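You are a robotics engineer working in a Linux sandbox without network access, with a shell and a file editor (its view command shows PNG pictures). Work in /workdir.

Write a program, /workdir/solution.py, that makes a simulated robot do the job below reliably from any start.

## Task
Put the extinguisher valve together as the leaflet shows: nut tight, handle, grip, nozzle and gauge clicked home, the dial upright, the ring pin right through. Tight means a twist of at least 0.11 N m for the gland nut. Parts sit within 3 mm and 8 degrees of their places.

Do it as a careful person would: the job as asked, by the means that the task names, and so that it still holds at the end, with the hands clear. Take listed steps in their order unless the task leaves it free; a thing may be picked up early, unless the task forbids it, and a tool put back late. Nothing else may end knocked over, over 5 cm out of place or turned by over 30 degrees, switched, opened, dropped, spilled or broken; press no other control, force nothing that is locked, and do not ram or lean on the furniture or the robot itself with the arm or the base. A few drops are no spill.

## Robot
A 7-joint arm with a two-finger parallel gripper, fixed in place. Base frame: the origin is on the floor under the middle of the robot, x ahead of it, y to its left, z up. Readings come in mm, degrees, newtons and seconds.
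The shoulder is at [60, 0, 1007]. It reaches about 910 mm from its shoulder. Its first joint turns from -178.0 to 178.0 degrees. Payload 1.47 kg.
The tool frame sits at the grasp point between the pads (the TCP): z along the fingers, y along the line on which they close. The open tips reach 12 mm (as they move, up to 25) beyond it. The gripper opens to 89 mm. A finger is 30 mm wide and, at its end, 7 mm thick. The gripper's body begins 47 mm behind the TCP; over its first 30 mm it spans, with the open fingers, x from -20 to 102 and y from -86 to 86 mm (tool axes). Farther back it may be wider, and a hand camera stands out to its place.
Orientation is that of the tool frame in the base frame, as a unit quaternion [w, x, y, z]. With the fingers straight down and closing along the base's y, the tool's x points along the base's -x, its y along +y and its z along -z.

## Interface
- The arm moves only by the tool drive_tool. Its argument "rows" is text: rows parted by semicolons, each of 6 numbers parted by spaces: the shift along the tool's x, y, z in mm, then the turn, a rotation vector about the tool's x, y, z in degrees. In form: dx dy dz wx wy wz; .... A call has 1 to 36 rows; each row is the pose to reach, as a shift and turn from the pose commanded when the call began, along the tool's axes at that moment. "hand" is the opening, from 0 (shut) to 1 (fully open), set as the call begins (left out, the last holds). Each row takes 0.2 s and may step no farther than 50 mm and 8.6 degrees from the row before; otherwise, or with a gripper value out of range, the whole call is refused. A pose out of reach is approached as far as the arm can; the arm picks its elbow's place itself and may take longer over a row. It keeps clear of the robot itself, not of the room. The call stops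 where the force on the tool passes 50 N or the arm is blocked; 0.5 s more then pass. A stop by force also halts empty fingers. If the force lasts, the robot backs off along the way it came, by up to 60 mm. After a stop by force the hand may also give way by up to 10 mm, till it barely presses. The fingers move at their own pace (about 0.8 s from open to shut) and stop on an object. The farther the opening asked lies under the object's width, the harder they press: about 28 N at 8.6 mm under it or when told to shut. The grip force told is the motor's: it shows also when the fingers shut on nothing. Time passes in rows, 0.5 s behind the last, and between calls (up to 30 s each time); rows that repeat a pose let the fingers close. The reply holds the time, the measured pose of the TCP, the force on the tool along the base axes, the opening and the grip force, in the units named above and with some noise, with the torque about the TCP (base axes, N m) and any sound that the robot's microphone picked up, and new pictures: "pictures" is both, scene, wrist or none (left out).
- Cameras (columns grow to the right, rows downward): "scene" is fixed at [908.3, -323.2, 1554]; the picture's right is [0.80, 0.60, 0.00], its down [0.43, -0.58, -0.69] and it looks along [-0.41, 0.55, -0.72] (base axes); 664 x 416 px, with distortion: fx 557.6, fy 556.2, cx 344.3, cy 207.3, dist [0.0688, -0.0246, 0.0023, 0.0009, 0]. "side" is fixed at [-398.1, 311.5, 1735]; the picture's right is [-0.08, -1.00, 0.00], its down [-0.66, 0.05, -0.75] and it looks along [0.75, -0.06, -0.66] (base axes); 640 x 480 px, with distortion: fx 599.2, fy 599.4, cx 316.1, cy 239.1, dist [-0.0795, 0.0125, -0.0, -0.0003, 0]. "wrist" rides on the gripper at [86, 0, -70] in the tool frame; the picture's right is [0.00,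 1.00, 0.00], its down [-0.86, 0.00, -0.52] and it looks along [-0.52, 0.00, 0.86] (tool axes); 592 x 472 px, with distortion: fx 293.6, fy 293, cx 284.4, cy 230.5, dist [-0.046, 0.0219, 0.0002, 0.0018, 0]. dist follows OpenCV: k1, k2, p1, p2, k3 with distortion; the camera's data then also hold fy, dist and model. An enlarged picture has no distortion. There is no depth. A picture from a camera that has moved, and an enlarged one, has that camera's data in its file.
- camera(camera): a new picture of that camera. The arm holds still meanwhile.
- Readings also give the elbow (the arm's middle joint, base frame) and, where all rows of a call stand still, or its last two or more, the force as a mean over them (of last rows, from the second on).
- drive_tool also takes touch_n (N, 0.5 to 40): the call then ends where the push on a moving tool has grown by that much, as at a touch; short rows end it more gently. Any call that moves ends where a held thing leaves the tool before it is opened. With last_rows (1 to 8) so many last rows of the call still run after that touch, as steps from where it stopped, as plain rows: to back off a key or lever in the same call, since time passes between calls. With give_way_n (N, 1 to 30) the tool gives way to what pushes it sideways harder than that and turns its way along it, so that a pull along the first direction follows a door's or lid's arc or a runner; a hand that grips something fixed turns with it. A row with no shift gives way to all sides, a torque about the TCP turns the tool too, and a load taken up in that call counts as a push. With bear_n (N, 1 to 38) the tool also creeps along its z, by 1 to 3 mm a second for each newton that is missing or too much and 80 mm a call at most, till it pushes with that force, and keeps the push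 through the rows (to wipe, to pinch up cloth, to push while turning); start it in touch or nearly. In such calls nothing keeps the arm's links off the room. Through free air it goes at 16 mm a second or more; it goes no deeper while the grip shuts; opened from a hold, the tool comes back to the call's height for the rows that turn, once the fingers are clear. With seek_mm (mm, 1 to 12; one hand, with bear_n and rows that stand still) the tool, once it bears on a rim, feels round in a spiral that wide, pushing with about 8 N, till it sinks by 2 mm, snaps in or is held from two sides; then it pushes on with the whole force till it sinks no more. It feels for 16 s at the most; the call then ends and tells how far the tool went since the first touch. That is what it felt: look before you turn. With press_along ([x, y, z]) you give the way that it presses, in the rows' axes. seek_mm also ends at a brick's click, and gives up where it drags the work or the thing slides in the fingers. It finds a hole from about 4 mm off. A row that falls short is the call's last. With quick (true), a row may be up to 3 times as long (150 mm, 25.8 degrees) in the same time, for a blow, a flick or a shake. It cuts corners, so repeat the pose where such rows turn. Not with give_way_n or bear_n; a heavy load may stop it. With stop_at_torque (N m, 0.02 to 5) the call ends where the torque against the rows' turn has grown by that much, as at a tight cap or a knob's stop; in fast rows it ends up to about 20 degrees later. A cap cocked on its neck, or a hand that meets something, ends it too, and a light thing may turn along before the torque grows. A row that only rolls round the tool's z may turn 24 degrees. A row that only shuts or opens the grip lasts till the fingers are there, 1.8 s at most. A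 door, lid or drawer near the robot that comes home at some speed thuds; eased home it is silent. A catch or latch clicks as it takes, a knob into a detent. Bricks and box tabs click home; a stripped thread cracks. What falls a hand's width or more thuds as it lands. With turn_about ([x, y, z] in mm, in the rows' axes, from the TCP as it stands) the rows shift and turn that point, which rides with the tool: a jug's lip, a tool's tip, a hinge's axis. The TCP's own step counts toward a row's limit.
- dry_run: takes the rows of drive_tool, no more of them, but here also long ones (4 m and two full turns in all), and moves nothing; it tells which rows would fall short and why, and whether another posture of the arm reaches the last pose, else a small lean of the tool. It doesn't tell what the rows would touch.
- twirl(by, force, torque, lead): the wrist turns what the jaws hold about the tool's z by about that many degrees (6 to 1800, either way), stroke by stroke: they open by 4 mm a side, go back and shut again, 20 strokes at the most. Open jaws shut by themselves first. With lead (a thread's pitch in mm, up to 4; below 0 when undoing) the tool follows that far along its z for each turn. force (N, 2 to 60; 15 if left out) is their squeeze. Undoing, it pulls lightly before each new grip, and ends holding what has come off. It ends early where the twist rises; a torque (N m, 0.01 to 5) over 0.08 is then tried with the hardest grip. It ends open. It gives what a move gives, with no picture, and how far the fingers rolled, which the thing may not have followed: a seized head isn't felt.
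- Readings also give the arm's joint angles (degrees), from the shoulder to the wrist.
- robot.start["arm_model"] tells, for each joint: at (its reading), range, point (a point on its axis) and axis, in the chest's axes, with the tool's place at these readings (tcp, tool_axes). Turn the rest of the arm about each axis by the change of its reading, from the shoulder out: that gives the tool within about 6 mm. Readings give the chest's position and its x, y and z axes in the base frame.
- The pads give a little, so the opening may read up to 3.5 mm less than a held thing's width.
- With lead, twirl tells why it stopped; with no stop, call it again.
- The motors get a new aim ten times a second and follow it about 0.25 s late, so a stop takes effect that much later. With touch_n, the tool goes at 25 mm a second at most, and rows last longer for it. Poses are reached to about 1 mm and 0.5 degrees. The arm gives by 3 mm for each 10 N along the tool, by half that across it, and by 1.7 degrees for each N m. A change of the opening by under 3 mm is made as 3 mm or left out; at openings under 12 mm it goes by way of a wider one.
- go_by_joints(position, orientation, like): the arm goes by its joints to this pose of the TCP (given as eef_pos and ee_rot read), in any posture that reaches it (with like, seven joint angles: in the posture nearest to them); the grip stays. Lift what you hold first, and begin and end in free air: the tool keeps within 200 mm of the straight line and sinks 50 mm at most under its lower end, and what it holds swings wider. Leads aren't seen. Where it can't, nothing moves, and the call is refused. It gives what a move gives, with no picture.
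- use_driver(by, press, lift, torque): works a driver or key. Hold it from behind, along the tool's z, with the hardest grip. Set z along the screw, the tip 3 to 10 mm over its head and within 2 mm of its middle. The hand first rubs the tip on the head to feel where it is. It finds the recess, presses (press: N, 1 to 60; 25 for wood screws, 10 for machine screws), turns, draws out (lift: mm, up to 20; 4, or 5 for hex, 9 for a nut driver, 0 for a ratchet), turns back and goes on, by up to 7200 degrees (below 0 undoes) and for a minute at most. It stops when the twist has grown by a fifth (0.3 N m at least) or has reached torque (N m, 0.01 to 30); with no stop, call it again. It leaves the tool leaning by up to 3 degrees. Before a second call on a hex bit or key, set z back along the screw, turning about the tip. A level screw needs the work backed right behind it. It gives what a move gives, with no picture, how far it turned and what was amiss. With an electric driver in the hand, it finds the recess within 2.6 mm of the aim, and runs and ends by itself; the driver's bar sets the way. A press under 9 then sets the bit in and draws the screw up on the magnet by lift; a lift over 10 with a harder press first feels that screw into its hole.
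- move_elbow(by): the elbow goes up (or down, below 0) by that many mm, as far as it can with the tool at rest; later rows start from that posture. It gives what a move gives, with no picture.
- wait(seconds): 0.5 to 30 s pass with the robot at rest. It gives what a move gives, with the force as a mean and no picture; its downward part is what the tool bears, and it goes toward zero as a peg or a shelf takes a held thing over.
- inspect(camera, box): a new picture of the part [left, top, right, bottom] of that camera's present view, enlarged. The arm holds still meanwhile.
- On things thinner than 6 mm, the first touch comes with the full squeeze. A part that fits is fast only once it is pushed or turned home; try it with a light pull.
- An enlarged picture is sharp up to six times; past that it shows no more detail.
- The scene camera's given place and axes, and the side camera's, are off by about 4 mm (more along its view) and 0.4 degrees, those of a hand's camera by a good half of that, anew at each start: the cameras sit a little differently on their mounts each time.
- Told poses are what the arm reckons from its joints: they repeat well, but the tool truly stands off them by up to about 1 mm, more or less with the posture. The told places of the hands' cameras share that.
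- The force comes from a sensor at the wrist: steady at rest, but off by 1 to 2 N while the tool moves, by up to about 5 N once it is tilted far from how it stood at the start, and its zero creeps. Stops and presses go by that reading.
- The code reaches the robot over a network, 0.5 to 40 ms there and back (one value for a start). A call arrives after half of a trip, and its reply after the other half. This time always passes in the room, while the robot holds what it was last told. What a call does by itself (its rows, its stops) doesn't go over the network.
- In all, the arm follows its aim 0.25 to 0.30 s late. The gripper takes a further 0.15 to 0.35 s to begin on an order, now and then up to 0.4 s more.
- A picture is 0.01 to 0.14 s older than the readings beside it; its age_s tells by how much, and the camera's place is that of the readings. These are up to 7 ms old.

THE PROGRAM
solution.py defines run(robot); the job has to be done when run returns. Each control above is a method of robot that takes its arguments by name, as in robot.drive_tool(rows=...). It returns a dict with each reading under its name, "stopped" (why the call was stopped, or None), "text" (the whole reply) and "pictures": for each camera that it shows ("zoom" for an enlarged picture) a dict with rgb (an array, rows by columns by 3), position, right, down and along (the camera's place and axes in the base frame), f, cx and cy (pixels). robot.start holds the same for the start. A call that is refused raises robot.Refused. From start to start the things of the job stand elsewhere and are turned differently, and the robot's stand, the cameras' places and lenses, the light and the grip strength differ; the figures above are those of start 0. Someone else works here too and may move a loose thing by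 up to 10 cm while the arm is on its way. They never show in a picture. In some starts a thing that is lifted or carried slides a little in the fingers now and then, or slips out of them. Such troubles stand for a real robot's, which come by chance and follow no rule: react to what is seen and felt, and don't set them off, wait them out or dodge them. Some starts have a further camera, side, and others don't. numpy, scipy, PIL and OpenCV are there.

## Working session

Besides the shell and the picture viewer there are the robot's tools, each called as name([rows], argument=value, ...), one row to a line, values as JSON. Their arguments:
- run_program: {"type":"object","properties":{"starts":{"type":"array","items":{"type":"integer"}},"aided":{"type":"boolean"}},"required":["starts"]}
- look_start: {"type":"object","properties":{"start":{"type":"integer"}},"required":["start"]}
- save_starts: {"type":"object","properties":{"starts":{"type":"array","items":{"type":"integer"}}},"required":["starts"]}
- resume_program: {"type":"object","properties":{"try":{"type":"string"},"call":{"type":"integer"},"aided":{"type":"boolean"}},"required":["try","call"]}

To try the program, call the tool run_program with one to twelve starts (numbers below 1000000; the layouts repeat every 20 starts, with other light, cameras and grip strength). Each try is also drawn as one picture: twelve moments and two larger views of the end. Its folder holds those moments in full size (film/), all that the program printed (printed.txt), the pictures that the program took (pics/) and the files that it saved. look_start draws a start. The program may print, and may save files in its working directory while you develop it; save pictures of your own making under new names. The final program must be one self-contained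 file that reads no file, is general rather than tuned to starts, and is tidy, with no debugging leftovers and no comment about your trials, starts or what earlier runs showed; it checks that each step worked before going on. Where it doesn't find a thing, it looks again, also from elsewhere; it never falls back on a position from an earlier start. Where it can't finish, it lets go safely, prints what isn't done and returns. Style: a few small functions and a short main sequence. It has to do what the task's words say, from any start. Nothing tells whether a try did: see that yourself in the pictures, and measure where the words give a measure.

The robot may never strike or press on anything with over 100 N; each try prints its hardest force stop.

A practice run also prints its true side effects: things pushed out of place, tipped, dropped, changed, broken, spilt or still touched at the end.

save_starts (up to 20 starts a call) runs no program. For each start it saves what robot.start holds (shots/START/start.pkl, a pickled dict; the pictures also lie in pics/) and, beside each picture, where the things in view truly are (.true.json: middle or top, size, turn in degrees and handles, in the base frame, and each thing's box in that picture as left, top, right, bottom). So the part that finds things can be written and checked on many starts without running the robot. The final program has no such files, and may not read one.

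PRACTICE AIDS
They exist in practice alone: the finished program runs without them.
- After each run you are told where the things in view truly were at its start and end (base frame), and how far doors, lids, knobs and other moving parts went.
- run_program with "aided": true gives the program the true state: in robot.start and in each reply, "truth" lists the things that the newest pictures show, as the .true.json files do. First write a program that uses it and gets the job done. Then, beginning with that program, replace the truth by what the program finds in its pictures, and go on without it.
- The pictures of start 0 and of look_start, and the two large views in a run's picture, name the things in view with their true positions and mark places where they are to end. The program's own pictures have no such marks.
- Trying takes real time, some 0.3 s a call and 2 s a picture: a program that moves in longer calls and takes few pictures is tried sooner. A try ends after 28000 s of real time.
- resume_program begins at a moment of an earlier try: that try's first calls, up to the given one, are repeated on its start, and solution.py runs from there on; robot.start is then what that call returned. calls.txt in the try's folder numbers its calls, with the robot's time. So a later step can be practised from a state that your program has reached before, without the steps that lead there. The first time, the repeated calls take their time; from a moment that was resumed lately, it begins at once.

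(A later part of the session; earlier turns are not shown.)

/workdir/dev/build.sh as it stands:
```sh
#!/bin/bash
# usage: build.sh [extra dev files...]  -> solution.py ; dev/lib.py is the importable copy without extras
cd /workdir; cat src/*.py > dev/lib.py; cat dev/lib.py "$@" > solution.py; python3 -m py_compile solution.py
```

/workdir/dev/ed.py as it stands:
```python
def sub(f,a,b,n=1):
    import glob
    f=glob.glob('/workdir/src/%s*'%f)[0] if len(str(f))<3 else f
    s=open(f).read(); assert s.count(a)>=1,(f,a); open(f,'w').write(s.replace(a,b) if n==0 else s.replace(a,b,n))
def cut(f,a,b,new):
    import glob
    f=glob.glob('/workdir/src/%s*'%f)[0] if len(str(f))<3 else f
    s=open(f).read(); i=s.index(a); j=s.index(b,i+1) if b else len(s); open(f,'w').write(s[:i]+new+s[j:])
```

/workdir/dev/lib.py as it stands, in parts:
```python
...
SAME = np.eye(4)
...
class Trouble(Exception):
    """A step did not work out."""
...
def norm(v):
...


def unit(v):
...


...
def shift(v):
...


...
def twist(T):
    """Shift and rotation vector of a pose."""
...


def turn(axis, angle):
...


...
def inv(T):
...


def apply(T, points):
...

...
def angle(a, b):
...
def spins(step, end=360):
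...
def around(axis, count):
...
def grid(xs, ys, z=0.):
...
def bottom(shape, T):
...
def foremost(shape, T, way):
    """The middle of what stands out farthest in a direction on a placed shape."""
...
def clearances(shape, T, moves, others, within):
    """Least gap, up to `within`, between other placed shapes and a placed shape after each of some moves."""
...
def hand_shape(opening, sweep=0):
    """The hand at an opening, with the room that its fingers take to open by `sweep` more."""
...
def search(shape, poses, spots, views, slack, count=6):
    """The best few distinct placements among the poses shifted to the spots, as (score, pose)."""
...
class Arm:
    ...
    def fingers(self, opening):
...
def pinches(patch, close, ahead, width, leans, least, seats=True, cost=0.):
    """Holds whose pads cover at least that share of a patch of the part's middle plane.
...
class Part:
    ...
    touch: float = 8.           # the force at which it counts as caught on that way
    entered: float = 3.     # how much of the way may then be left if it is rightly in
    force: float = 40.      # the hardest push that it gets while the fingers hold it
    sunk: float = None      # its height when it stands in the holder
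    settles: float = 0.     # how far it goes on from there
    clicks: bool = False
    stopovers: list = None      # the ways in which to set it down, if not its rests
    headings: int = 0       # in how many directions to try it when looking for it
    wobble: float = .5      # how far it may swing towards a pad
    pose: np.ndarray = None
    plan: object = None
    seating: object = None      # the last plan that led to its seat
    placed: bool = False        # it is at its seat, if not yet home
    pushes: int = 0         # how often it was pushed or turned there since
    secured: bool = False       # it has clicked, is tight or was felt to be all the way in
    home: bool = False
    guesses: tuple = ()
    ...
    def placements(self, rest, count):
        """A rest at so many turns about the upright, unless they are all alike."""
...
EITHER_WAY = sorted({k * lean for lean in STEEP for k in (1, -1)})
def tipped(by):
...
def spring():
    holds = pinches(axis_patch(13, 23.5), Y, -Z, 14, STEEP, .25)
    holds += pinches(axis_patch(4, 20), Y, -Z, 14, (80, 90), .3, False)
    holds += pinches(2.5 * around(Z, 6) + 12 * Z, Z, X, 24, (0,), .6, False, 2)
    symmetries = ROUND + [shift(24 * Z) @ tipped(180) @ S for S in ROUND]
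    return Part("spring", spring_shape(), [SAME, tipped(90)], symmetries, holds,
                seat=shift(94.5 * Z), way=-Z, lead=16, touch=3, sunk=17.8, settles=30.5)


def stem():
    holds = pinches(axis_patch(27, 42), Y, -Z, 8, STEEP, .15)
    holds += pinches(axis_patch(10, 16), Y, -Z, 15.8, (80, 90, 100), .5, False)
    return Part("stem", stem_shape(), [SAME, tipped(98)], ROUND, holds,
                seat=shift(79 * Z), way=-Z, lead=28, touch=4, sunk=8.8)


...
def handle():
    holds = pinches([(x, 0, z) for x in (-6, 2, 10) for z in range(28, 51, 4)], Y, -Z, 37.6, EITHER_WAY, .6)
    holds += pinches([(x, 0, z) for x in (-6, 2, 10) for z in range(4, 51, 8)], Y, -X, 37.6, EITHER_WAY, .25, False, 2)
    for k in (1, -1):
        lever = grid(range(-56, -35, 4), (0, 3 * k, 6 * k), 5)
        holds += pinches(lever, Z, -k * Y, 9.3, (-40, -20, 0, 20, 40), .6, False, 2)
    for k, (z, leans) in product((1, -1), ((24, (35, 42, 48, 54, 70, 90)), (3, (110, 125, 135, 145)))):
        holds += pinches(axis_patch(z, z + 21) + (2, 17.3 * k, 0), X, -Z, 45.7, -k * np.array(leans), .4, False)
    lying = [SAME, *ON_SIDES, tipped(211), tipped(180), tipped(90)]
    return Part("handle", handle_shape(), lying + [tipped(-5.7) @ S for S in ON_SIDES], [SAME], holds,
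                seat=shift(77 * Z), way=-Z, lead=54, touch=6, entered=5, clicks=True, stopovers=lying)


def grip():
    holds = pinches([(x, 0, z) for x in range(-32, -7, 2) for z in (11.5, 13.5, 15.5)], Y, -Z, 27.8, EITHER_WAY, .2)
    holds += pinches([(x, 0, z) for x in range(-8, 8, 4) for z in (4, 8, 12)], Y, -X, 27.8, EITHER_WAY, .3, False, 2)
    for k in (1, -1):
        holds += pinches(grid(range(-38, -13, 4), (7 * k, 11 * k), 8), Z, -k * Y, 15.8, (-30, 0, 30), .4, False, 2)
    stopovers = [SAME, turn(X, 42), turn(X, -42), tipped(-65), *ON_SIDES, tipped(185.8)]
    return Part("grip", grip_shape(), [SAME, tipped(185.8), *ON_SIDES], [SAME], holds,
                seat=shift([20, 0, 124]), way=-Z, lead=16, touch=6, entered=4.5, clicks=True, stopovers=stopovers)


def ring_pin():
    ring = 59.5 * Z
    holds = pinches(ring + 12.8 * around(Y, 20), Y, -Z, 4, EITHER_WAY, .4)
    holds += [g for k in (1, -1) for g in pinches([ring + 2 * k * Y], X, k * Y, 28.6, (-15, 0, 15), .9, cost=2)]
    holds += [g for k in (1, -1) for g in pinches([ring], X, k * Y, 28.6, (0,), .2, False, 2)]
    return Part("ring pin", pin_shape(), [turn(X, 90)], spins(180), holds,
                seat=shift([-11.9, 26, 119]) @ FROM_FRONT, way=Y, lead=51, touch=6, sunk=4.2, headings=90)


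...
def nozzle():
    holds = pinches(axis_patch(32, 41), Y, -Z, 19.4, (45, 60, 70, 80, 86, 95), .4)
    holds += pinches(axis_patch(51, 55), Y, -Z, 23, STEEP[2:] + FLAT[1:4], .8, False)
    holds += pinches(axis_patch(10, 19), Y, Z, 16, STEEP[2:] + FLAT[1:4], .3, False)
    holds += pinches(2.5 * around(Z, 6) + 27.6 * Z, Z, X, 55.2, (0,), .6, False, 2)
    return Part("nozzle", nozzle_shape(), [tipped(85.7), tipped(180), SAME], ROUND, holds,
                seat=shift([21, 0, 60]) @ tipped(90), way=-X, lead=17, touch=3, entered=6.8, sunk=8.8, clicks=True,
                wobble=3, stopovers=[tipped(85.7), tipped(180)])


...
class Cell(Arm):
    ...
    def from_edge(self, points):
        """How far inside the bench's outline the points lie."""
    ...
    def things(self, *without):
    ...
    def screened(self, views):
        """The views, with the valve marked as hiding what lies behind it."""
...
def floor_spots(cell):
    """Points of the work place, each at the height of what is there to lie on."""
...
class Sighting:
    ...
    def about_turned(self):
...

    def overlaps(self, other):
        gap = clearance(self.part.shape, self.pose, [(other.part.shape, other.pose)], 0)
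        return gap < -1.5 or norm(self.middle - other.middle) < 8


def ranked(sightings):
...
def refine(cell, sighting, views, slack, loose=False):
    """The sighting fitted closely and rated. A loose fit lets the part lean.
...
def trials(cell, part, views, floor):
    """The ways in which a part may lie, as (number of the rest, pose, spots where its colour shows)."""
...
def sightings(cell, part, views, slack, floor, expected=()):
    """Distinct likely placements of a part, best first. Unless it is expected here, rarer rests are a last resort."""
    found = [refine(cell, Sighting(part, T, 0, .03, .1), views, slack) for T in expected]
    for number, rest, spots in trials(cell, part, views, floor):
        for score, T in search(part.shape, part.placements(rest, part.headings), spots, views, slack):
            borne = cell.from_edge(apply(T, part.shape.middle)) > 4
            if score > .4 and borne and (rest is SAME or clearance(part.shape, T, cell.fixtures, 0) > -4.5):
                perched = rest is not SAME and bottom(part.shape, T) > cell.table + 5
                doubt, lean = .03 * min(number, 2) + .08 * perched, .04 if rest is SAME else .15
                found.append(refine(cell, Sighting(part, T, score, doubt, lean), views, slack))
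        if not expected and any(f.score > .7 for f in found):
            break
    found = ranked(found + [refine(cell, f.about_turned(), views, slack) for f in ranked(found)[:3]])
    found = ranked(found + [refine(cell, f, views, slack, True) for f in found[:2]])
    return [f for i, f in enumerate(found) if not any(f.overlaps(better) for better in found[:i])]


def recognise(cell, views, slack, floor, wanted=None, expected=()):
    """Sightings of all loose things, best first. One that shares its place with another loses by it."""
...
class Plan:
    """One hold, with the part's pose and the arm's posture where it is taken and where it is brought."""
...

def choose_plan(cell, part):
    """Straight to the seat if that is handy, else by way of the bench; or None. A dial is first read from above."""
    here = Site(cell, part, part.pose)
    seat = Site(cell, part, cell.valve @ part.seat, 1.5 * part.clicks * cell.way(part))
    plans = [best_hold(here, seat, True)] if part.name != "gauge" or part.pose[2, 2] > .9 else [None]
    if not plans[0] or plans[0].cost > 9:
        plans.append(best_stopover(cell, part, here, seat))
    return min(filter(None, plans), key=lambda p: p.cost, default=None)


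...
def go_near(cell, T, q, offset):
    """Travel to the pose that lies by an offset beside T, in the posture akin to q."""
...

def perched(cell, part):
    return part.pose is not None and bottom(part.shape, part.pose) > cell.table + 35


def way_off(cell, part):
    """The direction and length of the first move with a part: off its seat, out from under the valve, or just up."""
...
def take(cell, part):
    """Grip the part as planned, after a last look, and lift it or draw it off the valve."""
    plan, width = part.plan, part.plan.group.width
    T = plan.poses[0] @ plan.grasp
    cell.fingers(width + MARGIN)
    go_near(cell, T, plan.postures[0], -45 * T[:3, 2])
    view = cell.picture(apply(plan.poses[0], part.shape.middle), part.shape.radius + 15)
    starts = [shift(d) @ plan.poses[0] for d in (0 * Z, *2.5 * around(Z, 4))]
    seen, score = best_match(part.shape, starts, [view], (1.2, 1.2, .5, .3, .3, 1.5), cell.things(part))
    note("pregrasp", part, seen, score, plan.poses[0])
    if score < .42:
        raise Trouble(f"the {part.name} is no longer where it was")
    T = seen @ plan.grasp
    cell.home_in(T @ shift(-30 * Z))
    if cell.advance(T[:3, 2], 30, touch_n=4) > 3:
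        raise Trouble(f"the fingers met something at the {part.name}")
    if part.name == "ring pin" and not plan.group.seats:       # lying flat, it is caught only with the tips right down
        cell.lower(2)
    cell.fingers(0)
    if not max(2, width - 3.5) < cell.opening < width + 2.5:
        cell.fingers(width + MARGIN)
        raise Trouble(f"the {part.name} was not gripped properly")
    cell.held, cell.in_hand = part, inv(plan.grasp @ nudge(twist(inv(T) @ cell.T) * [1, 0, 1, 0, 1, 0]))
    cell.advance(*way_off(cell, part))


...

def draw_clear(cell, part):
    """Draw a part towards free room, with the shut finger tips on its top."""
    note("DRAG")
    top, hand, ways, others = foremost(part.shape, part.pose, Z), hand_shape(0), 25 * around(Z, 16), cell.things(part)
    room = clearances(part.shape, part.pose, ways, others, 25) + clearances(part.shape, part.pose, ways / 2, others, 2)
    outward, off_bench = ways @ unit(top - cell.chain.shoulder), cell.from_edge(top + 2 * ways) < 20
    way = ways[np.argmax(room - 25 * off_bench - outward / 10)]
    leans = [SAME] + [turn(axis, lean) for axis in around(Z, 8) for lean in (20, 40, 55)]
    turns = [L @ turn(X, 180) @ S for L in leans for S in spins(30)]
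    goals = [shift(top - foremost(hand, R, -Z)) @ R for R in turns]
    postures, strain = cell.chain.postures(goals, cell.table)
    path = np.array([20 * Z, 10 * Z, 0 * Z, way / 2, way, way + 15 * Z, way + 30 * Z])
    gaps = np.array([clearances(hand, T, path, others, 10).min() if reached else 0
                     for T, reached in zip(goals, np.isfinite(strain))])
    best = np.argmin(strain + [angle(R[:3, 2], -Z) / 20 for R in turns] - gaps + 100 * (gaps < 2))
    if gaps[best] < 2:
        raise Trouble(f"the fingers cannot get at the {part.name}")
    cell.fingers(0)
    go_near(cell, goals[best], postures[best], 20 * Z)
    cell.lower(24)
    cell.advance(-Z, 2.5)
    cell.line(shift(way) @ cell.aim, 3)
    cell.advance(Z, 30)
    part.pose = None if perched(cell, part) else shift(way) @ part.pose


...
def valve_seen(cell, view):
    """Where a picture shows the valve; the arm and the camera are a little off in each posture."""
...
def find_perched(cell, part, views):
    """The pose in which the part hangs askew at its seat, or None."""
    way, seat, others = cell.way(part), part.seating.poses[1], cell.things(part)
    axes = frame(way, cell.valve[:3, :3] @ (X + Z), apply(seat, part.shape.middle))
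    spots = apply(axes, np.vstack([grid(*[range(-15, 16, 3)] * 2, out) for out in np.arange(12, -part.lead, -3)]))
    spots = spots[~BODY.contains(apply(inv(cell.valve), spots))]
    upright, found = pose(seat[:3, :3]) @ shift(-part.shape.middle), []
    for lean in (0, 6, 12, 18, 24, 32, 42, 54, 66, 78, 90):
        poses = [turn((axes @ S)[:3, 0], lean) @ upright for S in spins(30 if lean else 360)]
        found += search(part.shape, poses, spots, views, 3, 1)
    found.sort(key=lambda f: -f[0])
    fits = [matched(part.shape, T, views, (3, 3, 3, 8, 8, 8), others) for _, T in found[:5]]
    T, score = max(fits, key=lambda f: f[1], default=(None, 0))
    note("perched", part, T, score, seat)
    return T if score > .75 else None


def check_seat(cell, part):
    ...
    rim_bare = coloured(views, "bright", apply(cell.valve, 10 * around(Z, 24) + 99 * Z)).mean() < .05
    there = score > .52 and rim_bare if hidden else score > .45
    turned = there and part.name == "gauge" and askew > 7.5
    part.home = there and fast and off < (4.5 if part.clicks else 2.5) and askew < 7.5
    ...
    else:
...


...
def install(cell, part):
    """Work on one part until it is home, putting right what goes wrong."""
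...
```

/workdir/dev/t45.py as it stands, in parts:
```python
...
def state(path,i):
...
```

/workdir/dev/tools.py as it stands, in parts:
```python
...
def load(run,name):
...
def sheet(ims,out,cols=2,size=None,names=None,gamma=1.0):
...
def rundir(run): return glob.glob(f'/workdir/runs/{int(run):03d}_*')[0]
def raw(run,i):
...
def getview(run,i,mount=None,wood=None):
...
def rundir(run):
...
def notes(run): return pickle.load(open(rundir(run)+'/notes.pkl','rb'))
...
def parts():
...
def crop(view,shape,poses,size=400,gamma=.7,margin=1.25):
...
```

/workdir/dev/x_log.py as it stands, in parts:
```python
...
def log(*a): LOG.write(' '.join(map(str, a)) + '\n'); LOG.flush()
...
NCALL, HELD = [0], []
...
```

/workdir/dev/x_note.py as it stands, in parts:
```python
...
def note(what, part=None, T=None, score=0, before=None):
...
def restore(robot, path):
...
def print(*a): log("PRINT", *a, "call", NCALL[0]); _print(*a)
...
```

View /workdir/v/a.png

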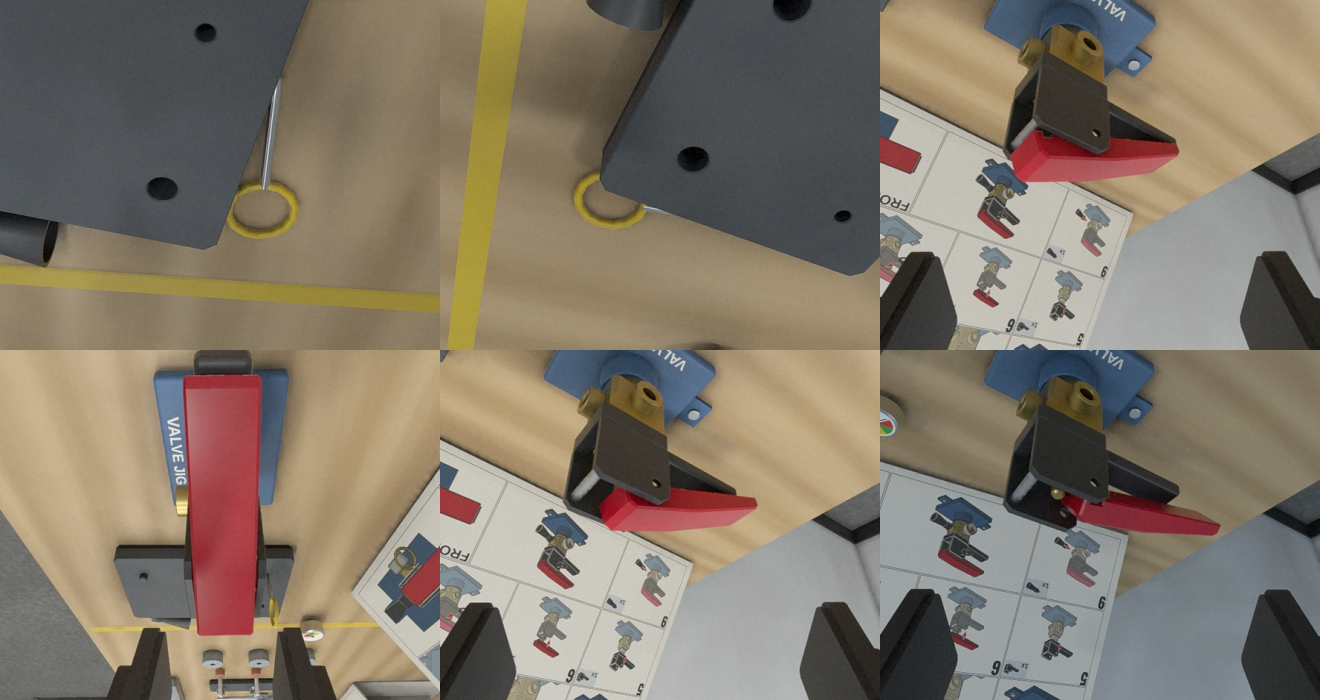

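```bash
cd /workdir; cat > /tmp/e.py <<'EOF'
from ed import *
sub(5,'''    wobble: float = .5 ''','''    sure: float = .58       # the score from which it counts as seen at its seat
    wobble: float = .5 ''')
sub(5,'sunk=17.8, settles=30.5)','sunk=17.8, settles=30.5, sure=.52)')
sub(5,'lead=28, touch=4, sunk=8.8)','lead=28, touch=4, sunk=8.8, sure=.7)')
sub(5,'entered=5, clicks=True, stopovers=lying)','entered=5, clicks=True, stopovers=lying, sure=.53)')
sub(5,'sunk=4.2, headings=90)','sunk=4.2, headings=90, sure=.5)')
sub(5,'wobble=3, stopovers=[tipped(85.7), tipped(180)])','wobble=3, stopovers=[tipped(85.7), tipped(180)], sure=.45)')
sub(5,'''    holds += pinches([(x, 0, z) for x in range(-8, 8, 4) for z in (4, 8, 12)], Y, -X, 27.8, EITHER_WAY, .3, False, 2)
''','''    holds += pinches([(x, 0, z) for x in range(-8, 8, 4) for z in (4, 8, 12)], Y, -X, 27.8, EITHER_WAY, .3, False, 2)
    holds += pinches([(x, 0, z) for x in range(-70, -45, 4) for z in (4, 8, 12)], Y, -Z, 27.8, EITHER_WAY, .5, False, 1)
''')
sub(9,'''    there = score > .52 and rim_bare if hidden else score > .45
''','''    there = score > part.sure and (rim_bare or not hidden)
''')
sub(9,'''    spots = apply(axes, np.vstack([grid(*[range(-15, 16, 3)] * 2, out) for out in np.arange(12, -part.lead, -3)]))
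''','''    aside = 3 * np.arange(-4 - part.shape.radius // 12, 5 + part.shape.radius // 12)
    spots = apply(axes, np.vstack([grid(aside, aside, deep) for deep in np.arange(aside.max() - 3, -part.lead, -3)]))
''')
sub(8,'''    if not plans[0] or plans[0].cost > 9:
''','''    if plans[0] and bottom(part.shape, part.pose) > cell.table + 35:      # on the valve, a roomy hold matters more
        plans[0].cost *= 1.8
    if not plans[0] or plans[0].cost > 9:
''')
cut(9,'def draw_clear(','    cell.fingers(0)\n    go_near(cell, goals[best], postures[best], 20 * Z)','''def draw_clear(cell, part):
    """Draw a part towards free room, with the shut finger tips on the middle of its top or else on its freest edge."""
    note("DRAG")
    top, hand, ways, others = foremost(part.shape, part.pose, Z), hand_shape(0), 25 * around(Z, 16), cell.things(part)
    room = clearances(part.shape, part.pose, ways, others, 25) + clearances(part.shape, part.pose, ways / 2, others, 2)
    outward, off_bench = ways @ unit(top - cell.chain.shoulder), cell.from_edge(top + 2 * ways) < 20
    way = ways[np.argmax(room - 25 * off_bench - outward / 10)]
    leans = [SAME] + [turn(axis, lean) for axis in around(Z, 8) for lean in (20, 40, 55)]
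    turns = [L @ turn(X, 180) @ S for L in leans for S in spins(30)]
    path = np.array([20 * Z, 10 * Z, 0 * Z, way / 2, way, way + 15 * Z, way + 30 * Z])
    for spot in (top, foremost(part.shape, part.pose, Z + way / 100)):
        goals = [shift(spot - foremost(hand, R, -Z)) @ R for R in turns]
        postures, strain = cell.chain.postures(goals, cell.table)
        gaps = np.array([clearances(hand, T, path, others, 10).min() if reached else 0
                         for T, reached in zip(goals, np.isfinite(strain))])
        best = np.argmin(strain + [angle(R[:3, 2], -Z) / 20 for R in turns] - gaps + 100 * (gaps < 2))
        if gaps[best] >= 2:
            break
    else:
        raise Trouble(f"the fingers cannot get at the {part.name}")
''')
sub(9,'''def perched(cell, part):
    return part.pose is not None and bottom(part.shape, part.pose) > cell.table + 35


''','')
sub(8,'''def choose_plan(''','''def perched(cell, part):
    return part.pose is not None and bottom(part.shape, part.pose) > cell.table + 35


def choose_plan(''')
sub(8,'''    if plans[0] and bottom(part.shape, part.pose) > cell.table + 35:      # on the valve, a roomy hold matters more
''','''    if plans[0] and perched(cell, part):        # up on the valve, a roomy hold matters more than a short way
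''')
EOF
dev/py /tmp/e.py; awk 'length>120{print FILENAME": "FNR}' src/*.py; bash dev/build.sh dev/x_log.py dev/x_note.py; ls runs/054_start12/c_* runs/054_start7/c_4* runs/054_start15/c_[0-9][0-9].pkl runs/054_start15/c_1[01]*  runs/054_start123/c_4* | xargs -n1 basename | tr '\n' ' '
cat > dev/t54.py <<'EOF'
from t45 import *
import time
def full(run,start,c):
    cell=state(f'{rundir((run,start))}/c_{c}.pkl',start); I=pickle.load(open(f'{rundir((run,start))}/c_{c}.pkl','rb'))
    for p,(_,_,_,_,pl) in zip(cell.parts,I['parts']):
        p.seating=pl and Plan(**dict(pl,group=p.holds[0]))
    return cell
if __name__=='__main__':
  for run,start,c,i,pics in ((54,12,401,4,(106,107)),(54,123,491,4,(98,99)),(54,15,74,1,(29,30))):
    cs=sorted(int(f.split('_')[-1][:-4]) for f in glob.glob(rundir((run,start))+'/c_*'))
    c=min(x for x in cs if x>=c) if i==4 else min(x for x in cs if x>100)
    cell=full(run,start,c); p=cell.parts[i]
    if i==4: pl=choose_plan(cell,p); print(start,'plan',pl and (round(pl.cost,1),pl.seating,pl.grasp[:3,3].round()))
    views=[getview((run,start),k,None,cell.wood) for k in pics]
    for v in views: v.T=cell.valve@inv(valve_seen(cell,v))@v.T
    lib.note=lambda *a:print('   score %.2f'%a[3]); t=time.time(); T=find_perched(cell,p,views); lib.note=lambda *a:None
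    tr=[t for t in views[-1].raw['truth'] if p.name in t['name']][0]
    print(start,T is not None and (np.array(tr['centre'])-apply(T,p.shape.middle)).round(1),'%.0f s'%(time.time()-t))
    if T is not None: p.pose=T; p.home=False; pl=choose_plan(cell,p); print('   plan',pl and (round(pl.cost,1),pl.seating,pl.grasp[:3,3].round()))
EOF
dev/py dev/t54.py
```

```text
c_110.pkl c_170.pkl c_195.pkl c_227.pkl c_239.pkl c_261.pkl c_286.pkl c_340.pkl c_375.pkl c_401.pkl c_416.pkl c_431.pkl c_446.pkl c_51.pkl c_79.pkl c_405.pkl c_432.pkl c_461.pkl c_492.pkl c_105.pkl c_51.pkl c_77.pkl c_417.pkl c_440.pkl c_479.pkl c_49.pkl c_493.pkl 12 plan (np.float64(7.9), np.False_, array([-62.,   0.,  29.]))
   score 0.87
12 [0.4 0.8 0.7] 1 s
   plan (np.float64(7.7), np.False_, array([-58.,   0.,  29.]))
123 plan (np.float64(8.2), np.False_, array([-56.,   0.,  29.]))
   score 0.47
123 False 1 s
   score 0.91
15 [-1.2  0.7 -0.7] 1 s
   plan (np.float64(1.2), True, array([ 0.,  0., 51.]))
```

```bash
cd /workdir; cat > dev/e20.py <<'EOF'
def run(robot):
    import traceback, os
    s = os.getcwd().split("start")[-1]
    path, i, lost = {"12": ("054_start12/c_401", 4, 0), "7": ("054_start7/c_479", 5, 0), "15": ("054_start15/c_105", 1, 1), "123": ("054_start123/c_492", 4, 0)}[s]
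    cell = restore(robot, f"/workdir/runs/{path}.pkl")
    if lost: p = cell.parts[i]; p.home = p.placed = False; p.pose = None
    try:
        install(cell, cell.parts[i])
    except Exception: log("CRASH", traceback.format_exc()[-900:])
    log("END calls", NCALL[0], "home", "".join("01"[int(p.home)] for p in cell.parts))
EOF
bash dev/build.sh dev/x_log.py dev/x_note.py dev/e20.py; echo ok
```

```text
ok
```

resume_program(try="054_start12", call=401, aided=true)

```text
start 12: the program ran to its end; ended at 1098 s after 124 calls; force stops 0; side effects: valve gland on the floor; picture: runs/055_start12/film.png
truly, at the start (base frame, mm): valve spring middle [471.0, 189.0, 757.0], turned -45.0 degrees; valve stem middle [470.0, 165.0, 772.0], turned -97.0 degrees; ring pin middle [635.0, 185.0, 791.0], turned -47.0 degrees; gland nut middle [441.0, 98.0, 758.0], turned 35.0 degrees; carrying handle middle [418.0, 376.0, 769.0], turned 149.0 degrees; squeeze grip middle [365.0, 203.0, 758.0], turned -52.0 degrees; pressure gauge middle [770.0, 144.0, 762.0], turned 68.0 degrees; nozzle middle [624.0, 37.0, 759.0], turned -83.0 degrees
truly, at the end (base frame, mm): 
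the grip is no longer where it was; trying again
```

resume_program(try="054_start7", call=479, aided=true)

```text
start 7: the program ran to its end; ended at 1987 s after 534 calls; force stops 0; side effects: none; picture: runs/056_start7/film.png
truly, at the start (base frame, mm): valve spring middle [684.0, 73.0, 762.0], turned -56.0 degrees; valve stem middle [567.0, -89.0, 772.0], turned 57.0 degrees; ring pin middle [543.0, 144.0, 791.0], turned -54.0 degrees; gland nut middle [392.0, 144.0, 758.0], turned -129.0 degrees; carrying handle middle [370.0, 377.0, 769.0], turned 95.0 degrees; squeeze grip middle [252.0, 306.0, 758.0], turned 2.0 degrees; pressure gauge middle [630.0, 219.0, 762.0], turned 129.0 degrees; nozzle middle [550.0, 22.0, 759.0], turned -57.0 degrees; valve parts holder middle [510.0, 83.0, 762.0], turned -54.0 degrees; tap bonnet middle [680.0, -20.0, 759.0], turned 135.0 degrees; leaflet middle [623.0, 449.0, 883.0], turned -50.0 degrees
truly, at the end (base frame, mm): valve stem middle [440.0, 249.0, 851.0], turned 116.0 degrees; ring pin middle [463.0, 98.0, 770.0], turned 35.0 degrees; gland nut middle [440.0, 249.0, 848.0], turned -108.0 degrees; carrying handle middle [417.0, 272.0, 855.0], turned -45.0 degrees; squeeze grip middle [391.0, 299.0, 851.0], turned -45.0 degrees; pressure gauge middle [630.0, 219.0, 762.0], turned 129.0 degrees; nozzle middle [550.0, 22.0, 759.0], turned -57.0 degrees; valve parts holder middle [510.0, 83.0, 763.0], turned -54.0 degrees; tap bonnet middle [680.0, -20.0, 759.0], turned 135.0 degrees; tap bonnet middle [730.0, 30.0, 759.0], turned 135.0 degrees; tap bonnet middle [779.0, 79.0, 759.0], turned 135.0 degrees; tap plunger middle [733.0, -59.0, 773.0], turned 135.0 degrees; leaflet middle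 [623.0, 449.0, 883.0], turned -50.0 degrees; tap plunger middle [776.0, -16.0, 773.0], turned 135.0 degrees; tap plunger middle [818.0, 26.0, 773.0], turned 135.0 degrees; tap spring middle [822.0, -62.0, 767.0], turned 135.0 degrees
the ring pin has slid too far in the fingers; trying again
the ring pin has slid too far in the fingers; trying again
```

resume_program(try="054_start15", call=105, aided=true)

```text
start 15: the program ran to its end; ended at 222 s after 25 calls; force stops 0; side effects: none; picture: runs/057_start15/film.png
truly, at the start (base frame, mm): valve spring middle [332.0, 270.0, 762.0], turned 122.0 degrees; valve stem middle [725.0, 163.0, 772.0], turned -20.0 degrees; ring pin middle [624.0, 120.0, 791.0], turned -26.0 degrees; gland nut middle [490.0, 146.0, 758.0], turned -161.0 degrees; carrying handle middle [455.0, 379.0, 769.0], turned 127.0 degrees; squeeze grip middle [356.0, 325.0, 758.0], turned 135.0 degrees; pressure gauge middle [650.0, 253.0, 762.0], turned -7.0 degrees; nozzle middle [685.0, 21.0, 759.0], turned -53.0 degrees; valve parts holder middle [625.0, 50.0, 762.0], turned -26.0 degrees
truly, at the end (base frame, mm): valve spring middle [511.0, 249.0, 826.0], turned -9.0 degrees; valve stem middle [510.0, 249.0, 851.0], turned 109.0 degrees; ring pin middle [624.0, 120.0, 791.0], turned -26.0 degrees; gland nut middle [490.0, 146.0, 758.0], turned -161.0 degrees; carrying handle middle [455.0, 379.0, 769.0], turned 127.0 degrees; squeeze grip middle [356.0, 325.0, 758.0], turned 135.0 degrees; pressure gauge middle [650.0, 253.0, 762.0], turned -7.0 degrees; nozzle middle [685.0, 21.0, 759.0], turned -53.0 degrees; valve parts holder middle [625.0, 50.0, 762.0], turned -26.0 degrees; leaflet middle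 [673.0, 471.0, 883.0], turned -45.0 degrees; tap bonnet middle [751.0, -20.0, 759.0], turned 135.0 degrees; tap bonnet middle [800.0, 30.0, 759.0], turned 135.0 degrees; tap bonnet middle [850.0, 79.0, 759.0], turned 135.0 degrees; tap plunger middle [804.0, -59.0, 773.0], turned 135.0 degrees; tap plunger middle [846.0, -16.0, 773.0], turned 135.0 degrees
```

```bash
cd /workdir; for r in 055_start12 056_start7 057_start15; do echo "== $r"; grep -v "\[picture\|\[go_by\]\|\[drive\]\|CHECK" runs/$r/log.txt | cut -c1-165 | head -42; done
```

```text
== 055_start12
PLAN grip rest 0 STOPOVER 7.9 w 27.8 tilts [23, 0] at [-35.  -0. 118.] call 401
  pregrasp grip p0 0.24 moved [-0.1  0.3 -0. ] turn [-0.1 -0.  -0.2]
PRINT the grip is no longer where it was; trying again call 405
  final grip p2 0.27 moved [0.3 0.1 0.3] turn [ 0.5  0.2 -0.4]
  perched  call 411
  REFUSED 425 go_by_joints was refused: it found no way there; nothing moved from q [ 10.1 -23.6  18.6 132.  -26.1  68.8 109.9] {'position': array([ 291.92,  192.27,
  DRAG  call 446
PLAN grip rest 0 STOPOVER 15.1 w 27.8 tilts [24, 85] at [ -99. -104.    6.] call 463
  pregrasp grip p19 0.67 moved [-0.8  0.2 -0. ] turn [-0.  -0.   0.1]
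  inhand grip p20 0.72 moved [-1.  -0.3 -0.7] turn [ 0.  -0.5  0. ]
PLAN grip rest 0 SEAT 2.6 w 27.8 tilts [0, 0] at [-232.   50.    8.] call 491
  pregrasp grip p23 0.89 moved [-0.7 -0.3 -0. ] turn [-0.   0.  -0.1]
  inhand grip p24 0.89 moved [ 0.7 -0.4 -0.5] turn [-0.1 -0.   0.1]
  host  p24 0.00 moved [-0.2  0.1 -0. ] turn [-0. -0. -0.]
  left 11.0  call 506
  left 2.0  call 509
  pressed -0.5 clicked call 517
  final grip p26 0.91 moved [-0.6  0.3 -0.3] turn [ 0.5  0.3 -0.2]
END calls 524 home 11111000
== 056_start7
PLAN ring pin rest 0 STOPOVER 20.1 w 28.6 tilts [0, 0] at [212.  84.   2.] call 487
  pregrasp pin p2 0.68 moved [-0.   0.2 -0. ] turn [ 0.  -0.1 -0. ] err [-27.6 -33.5   0. ] tilt 90/90
  inhand pin p3 0.69 moved [ 0.2 -0.  -0.2] turn [ 0.1  0.  -0. ] err [-42.5  12.8  -0. ] tilt 90/90
  REFUSED 514 go_by_joints was refused: it found no way there; nothing moved from q [ 50.2 -21.3   8.1 144.3 -13.   64.6 126.8] {'position': array([ 109.77,  283.11,
  DRAG  call 548
  DRAG  call 567
  DRAG  call 586
PLAN ring pin rest 0 STOPOVER 20.6 w 28.6 tilts [0, 0] at [ 46. -87.   2.] call 604
  pregrasp pin p26 0.98 moved [2.6 0.6 0. ] turn [-0.  -1.1 -0. ] err [-1.8  0.  -0.1] tilt 90/90
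  inhand pin p27 0.53 moved [-0.5  0.1 -0.7] turn [-0.2  0.   0. ] err [ 2.2 -0.1  0.9] tilt 90/90
PLAN ring pin rest 0 STOPOVER 21.8 w 28.6 tilts [0, 0] at [128. -91.  20.] call 631
  pregrasp pin p30 0.93 moved [-0.1  0.1 -0. ] turn [ 0.   0.1 -0. ] err [-1.8  0.7  0.1] tilt 90/90
  inhand pin p31 0.92 moved [0.5 0.  0.4] turn [-0.1 -0.1 -0. ] err [-1.9  0.3  0.7] tilt 90/90
PLAN ring pin rest 0 SEAT 5.3 w 28.6 tilts [0, 0] at [123. -91.  20.] call 655
  pregrasp pin p34 0.98 moved [-0.1  0.1 -0. ] turn [ 0. -0. -0.] err [-1.1  0.3  0.2] tilt 90/90
  inhand pin p35 0.98 moved [ 0.3  0.  -0.1] turn [ 0.1 -0.1  0. ] err [-0.3 -0.7 -0.2] tilt 90/90
  host  p35 0.00 moved [-0.4  0.2 -0.1] turn [ 0.  -0.1 -0. ]
  left 38.1  call 670
  left 31.2  call 673
  left 22.1  call 676
  inhand pin p36 0.40 moved [-0.1 -0.1  0. ] turn [-0.   0.1 -0. ] err [ -0.4 -16.8  -1.6] tilt 85/90
  host  p36 0.00 moved [-0.5  0.   0. ] turn [ 0.  -0.1 -0. ]
PRINT the ring pin has slid too far in the fingers; trying again call 679
  inhand pin p37 0.37 moved [-0.1 -0.   0. ] turn [-0.   0.1 -0. ] err [ -3.6 -16.4  -1.2] tilt 85/90
PLAN ring pin rest 0 STOPOVER 20.1 w 28.6 tilts [0, 0] at [-218.  -77.    2.] call 699
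  pregrasp pin p40 0.67 moved [ 0.  -0.1 -0. ] turn [ 0.  -0.1 -0. ] err [13.6 41.7 -0. ] tilt 90/90
  inhand pin p41 0.73 moved [ 0.3  0.2 -0.3] turn [ 0.1  0.1 -0. ] err [-43.6  -0.1  -0.1] tilt 90/90
  DRAG  call 726
  DRAG  call 743
  DRAG  call 760
PLAN ring pin rest 0 STOPOVER 21.1 w 28.6 tilts [0, 0] at [ 48. -88.   2.] call 778
  pregrasp pin p50 0.91 moved [-0.1 -0.4 -0. ] turn [ 0.  -0.4 -0. ] err [ 0.6  0.4 -0. ] tilt 90/90
  inhand pin p51 0.98 moved [ 0.8  0.3 -0.7] turn [ 0.2  0.3 -0.1] err [-1.2  0.5  0.1] tilt 90/90
PLAN ring pin rest 0 STOPOVER 15.8 w 28.6 tilts [0, 0] at [125. -91.  20.] call 804
  pregrasp pin p54 0.87 moved [-0.2 -0.1 -0. ] turn [-0.   0.2  0. ] err [-1.7  1.3  0.3] tilt 90/90
  inhand pin p55 0.86 moved [0.4 0.2 0.4] turn [-0.  -0.2 -0. ] err [-0.8  1.   0.4] tilt 90/90
PLAN ring pin rest 0 SEAT 7.3 w 28.6 tilts [0, 0] at [124. -91.  19.] call 830
  pregrasp pin p58 0.97 moved [ 0.2  0.3 -0. ] turn [-0.  0. -0.] err [-1.5  0.9  0.3] tilt 90/90
  inhand pin p59 0.98 moved [ 0.3 -0.1  0.2] turn [-0.1  0.1  0. ] err [-0.6 -1.   0.8] tilt 90/90
  host  p59 0.00 moved [-0.4  0.2 -0. ] turn [-0.  0. -0.]
  left 38.4  call 845
  left 31.7  call 848
== 057_start15
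  final stem p1 0.54 moved [0.1 0.3 0.4] turn [0.1 0.3 0. ] err [ 1.4 -4.3  5.7] tilt 27/0
  perched stem p1 0.90 moved [ 2.9 -3.7  6.8] turn [ 20.7 -17.2   0.4] err [-1.3 -0.3 -0.7] tilt 27/27
PLAN stem rest 0 SEAT 1.2 w 8 tilts [26, 0] at [  3.  -4. 108.] call 109
  pregrasp stem p2 0.93 moved [-0. -0. -0.] turn [0. 0. 0.] err [-1.3 -0.2 -0.7] tilt 27/27
  inhand stem p3 0.54 moved [-0.1 -0.2  0.5] turn [ 0.  -0.3 -0. ] err [-1.7 -1.5 -1.2] tilt 1/0
  host  p3 0.00 moved [-0.2 -0.2  0.1] turn [ 0.  0. -0.]
  left 0.2  call 123
  final stem p5 0.89 moved [-0.1 -0.6 -0.5] turn [ 0.1 -0.4  0. ] err [-1.9  0.1 -0.4] tilt 0/0
END calls 130 home 11000000
```

```bash
cd /workdir; cat > dev/t55.py <<'EOF'
from t45 import *
N=notes((56,7)); P=parts(); ims=[]
for pic in (2,40):
    n=[n for n in N if n['what']=='pregrasp' and n['pic']==pic][0]
    for k in (pic-2,pic-1,pic):
        v=getview((56,7),k,None,n['wood']); ims.append(crop(v,P[5].shape,[n['T']],300,margin=2.2))
ims+=[cv2.resize(raw((56,7),35)['picture']['rgb'],(300,300)),cv2.resize(raw((55,12),0)['picture']['rgb'],(300,300))]
sheet(ims,'/workdir/v/a.png',4)
EOF
dev/py dev/t55.py; tail -3 runs/056_start7/log.txt | cut -c1-200
```

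```text
<run_path>.Lost: the ring pin could not be fitted

END calls 1011 home 11111000
```

View /workdir/v/a.png

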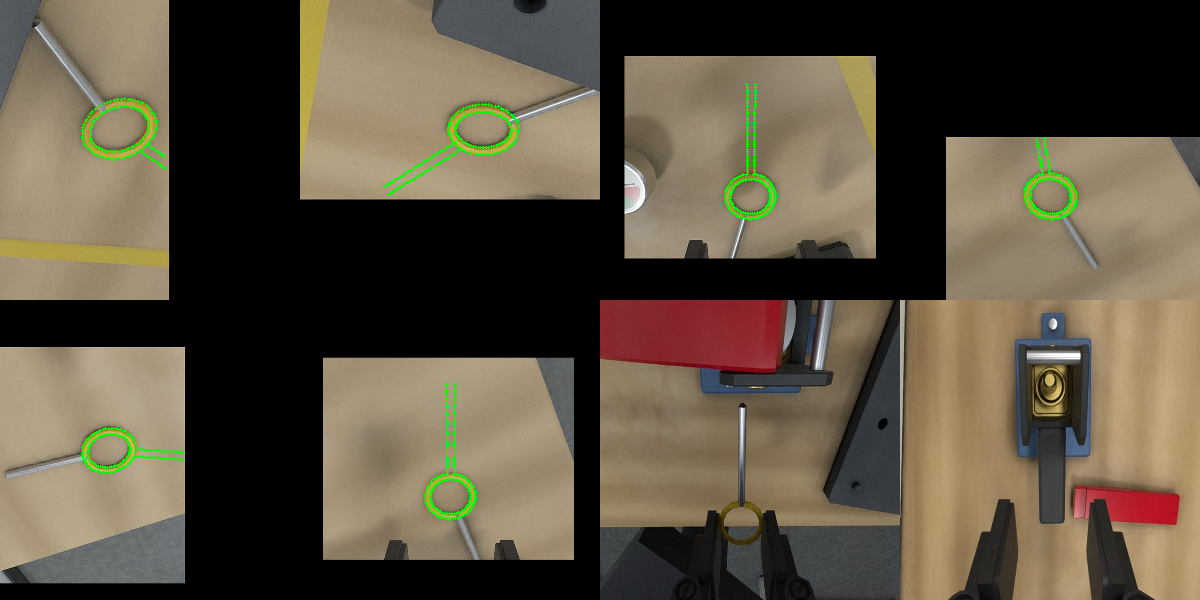

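```bash
cd /workdir; cat > dev/t56.py <<'EOF'
from t45 import *
N=notes((56,7))
cs=sorted(int(f.split('_')[-1][:-4]) for f in glob.glob(rundir((56,7))+'/c_*'))
for pic,c in ((2,479),(40,min(x for x in cs if x>679))):
    cell=state(f'{rundir((56,7))}/c_{c}.pkl',7); p=cell.parts[5]; T=p.pose
    views=cell.screened([getview((56,7),k,None,cell.wood) for k in (pic-2,pic-1)])
    tr=np.array([t for t in views[-1].raw['truth'] if 'pin' in t['name']][0]['centre'])
    m=apply(T,p.shape.middle); print('expected off',(m-tr).round())
    floor=floor_spots(cell); floor=floor[norm((floor-m)[:,:2])<p.shape.radius+20]
    for number,rest,spots in trials(cell,p,views,floor):
        print(' spots',len(spots),[('%.2f'%s,(apply(U,p.shape.middle)-tr).round().tolist()) for s,U in search(p.shape,p.placements(rest,p.headings),spots,views,2.4)])
    F=recognise(cell,views,2.4,floor,p,[T]); print(' ',[('%.2f'%f.score,(f.middle-tr).round().tolist()) for f in F if f.part is p])
EOF
dev/py dev/t56.py
```

```text
expected off [-12. -51.   0.]
 spots 9 []
 spots 37 [('0.71', [44.0, -11.0, 0.0]), ('0.69', [42.0, 5.0, 0.0]), ('0.62', [29.0, -23.0, 0.0]), ('0.59', [13.0, -25.0, 0.0]), ('0.41', [26.0, -107.0, 0.0]), ('0.37', [14.0, -72.0, 0.0])]
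  [('0.72', [43.0, 4.0, -0.0]), ('0.68', [42.0, -10.0, -0.0]), ('0.66', [29.0, -22.0, 0.0])]
expected off [14.  8.  0.]
 spots 58 [('0.93', [1.0, -4.0, 0.0]), ('0.75', [-3.0, -32.0, 0.0]), ('0.73', [-41.0, -20.0, 0.0]), ('0.71', [-34.0, 3.0, 0.0]), ('0.66', [-32.0, -33.0, 0.0]), ('0.65', [-20.0, 8.0, 0.0])]
  [('0.78', [-39.0, -20.0, 0.0]), ('0.71', [-3.0, -31.0, 0.0]), ('0.71', [2.0, -4.0, 0.0]), ('0.70', [-32.0, 3.0, 0.0]), ('0.68', [-19.0, 9.0, 0.0])]
```

```bash
cd /workdir; cat > dev/t57.py <<'EOF'
from t45 import *
cs=sorted(int(f.split('_')[-1][:-4]) for f in glob.glob(rundir((56,7))+'/c_*'))
cell=state(f'{rundir((56,7))}/c_{min(x for x in cs if x>679)}.pkl',7); p=cell.parts[5]; T=p.pose
views=cell.screened([getview((56,7),k,None,cell.wood) for k in (38,39)])
m=apply(T,p.shape.middle); floor=floor_spots(cell); floor=floor[norm((floor-m)[:,:2])<p.shape.radius+20]
number,rest,spots=list(trials(cell,p,views,floor))[-1]
s,U=search(p.shape,p.placements(rest,p.headings),spots,views,2.4)[0]
f=refine(cell,Sighting(p,U,0,0,0),views,2.4); print(s,f.score,twist(inv(U)@f.pose).round(1))
print([t for t in views[-1].raw['truth'] if 'pin' in t['name']][0], apply(f.pose,p.shape.middle))
sheet([crop(v,p.shape,[U,f.pose],500,margin=1.2) for v in views],'/workdir/v/a.png',2)
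EOF
dev/py dev/t57.py
```

```text
0.9348221127531474 0.7088121654658481 [-0.5  0.  -0.5  0.   1.5 -0. ]
{'name': 'ring pin', 'centre': [270.0, 367.0, 752.0], 'size': [31.0, 4.0, 75.0], 'yaw': -54.0, 'tilt': 90, 'foot_top_z': [750.0, 754.0]} [271.83 362.95 752.17]
```

View /workdir/v/a.png

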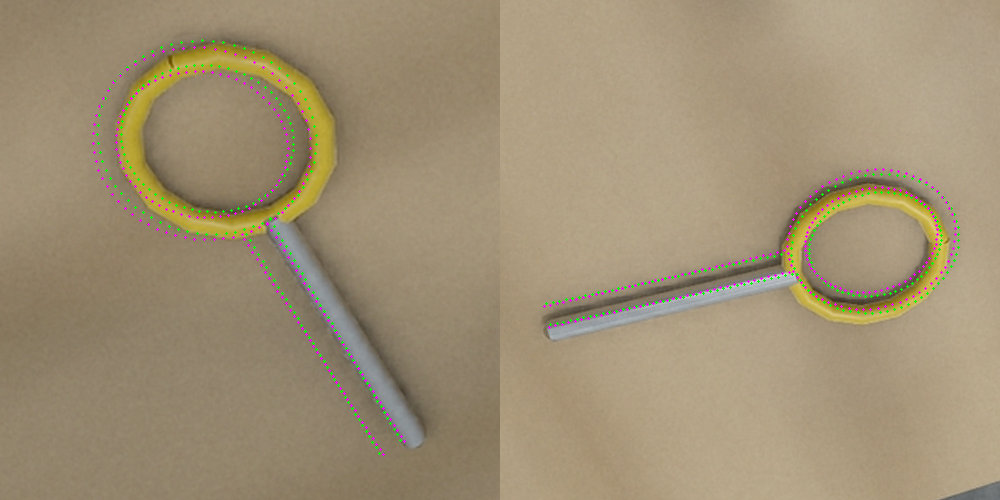

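```bash
cd /workdir; cat > /tmp/e.py <<'EOF'
from ed import *
sub(7,'''    def overlaps(self, other):''','''    def swivelled(self, views, slack):
        """At its best turn about its coloured piece: the pin's ring is found far more surely than its rod."""
        shape, pivot = self.part.shape, apply(self.pose, self.part.shape.painted.mean(0))
        best = search(shape, [S @ shift(-pivot) @ self.pose for S in spins(3)], pivot[None], views, slack / 2, 1)
        return replace(self, pose=best[0][1]) if best else self

    def overlaps(self, other):''')
sub(7,'''    found = ranked(found + [refine(cell, f.about_turned(), views, slack) for f in ranked(found)[:3]])
''','''    turned = [f.swivelled(views, slack) if part.name == "ring pin" else f.about_turned() for f in ranked(found)[:3]]
    found = ranked(found + [refine(cell, f, views, slack) for f in turned])
''')
EOF
dev/py /tmp/e.py; awk 'length>120{print FILENAME": "FNR}' src/*.py; bash dev/build.sh dev/x_log.py dev/x_note.py; time dev/py dev/t56.py | grep -v spots
cat > dev/t58.py <<'EOF'
"""t58.py: the pin against the holder's wall: is it found, and can it be drawn clear?"""
from t45 import *
cell=state(f'{rundir((54,7))}/c_479.pkl',7); p=cell.parts[5]
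views=cell.screened([getview((54,7),k,None,cell.wood) for k in (110,111)])
tr=np.array([t for t in views[-1].raw['truth'] if 'pin' in t['name']][0]['centre'])
m=apply(p.pose,p.shape.middle); floor=floor_spots(cell); floor=floor[norm((floor-m)[:,:2])<p.shape.radius+20]
F=[f for f in recognise(cell,views,2.4,floor,p,[p.pose]) if f.part is p]; print([('%.2f'%f.score,(f.middle-tr).round().tolist()) for f in F]); p.pose=F[0].pose
class Stop(Exception): pass
def near(cell,T,q,o): print('tip at',apply(inv(p.pose),foremost(hand_shape(0),T,-Z)).round(1),'tilt',angle(T[:3,2],-Z).round()); raise Stop
lib.go_near=near; cell.fingers=lambda o:None
try: draw_clear(cell,p)
except Stop: pass
EOF
dev/py dev/t58.py
```

```text
expected off [-12. -51.   0.]
  [('0.96', [-1.0, -1.0, -0.0]), ('0.72', [43.0, 4.0, -0.0]), ('0.68', [42.0, -10.0, -0.0]), ('0.66', [29.0, -22.0, 0.0])]
expected off [14.  8.  0.]
  [('0.94', [1.0, -1.0, -0.0]), ('0.78', [-39.0, -20.0, 0.0]), ('0.71', [-3.0, -31.0, 0.0]), ('0.70', [-32.0, 3.0, 0.0]), ('0.68', [-19.0, 9.0, 0.0])]
[('0.93', [-7.0, -18.0, 0.0]), ('0.92', [-1.0, -0.0, -0.0]), ('0.92', [0.0, -32.0, 0.0]), ('0.61', [17.0, -38.0, 0.0]), ('0.59', [32.0, -31.0, 0.0]), ('0.54', [15.0, 7.0, 0.0])]
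real	0m6.392s
user	0m6.225s
sys	0m0.138s
Traceback (most recent call last):
  File "/workdir/dev/t58.py", line 11, in <module>
    try: draw_clear(cell,p)
         ~~~~~~~~~~^^^^^^^^
  File "/workdir/dev/lib.py", line 1628, in draw_clear
    raise Trouble(f"the fingers cannot get at the {part.name}")
lib.Trouble: the fingers cannot get at the ring pin
```

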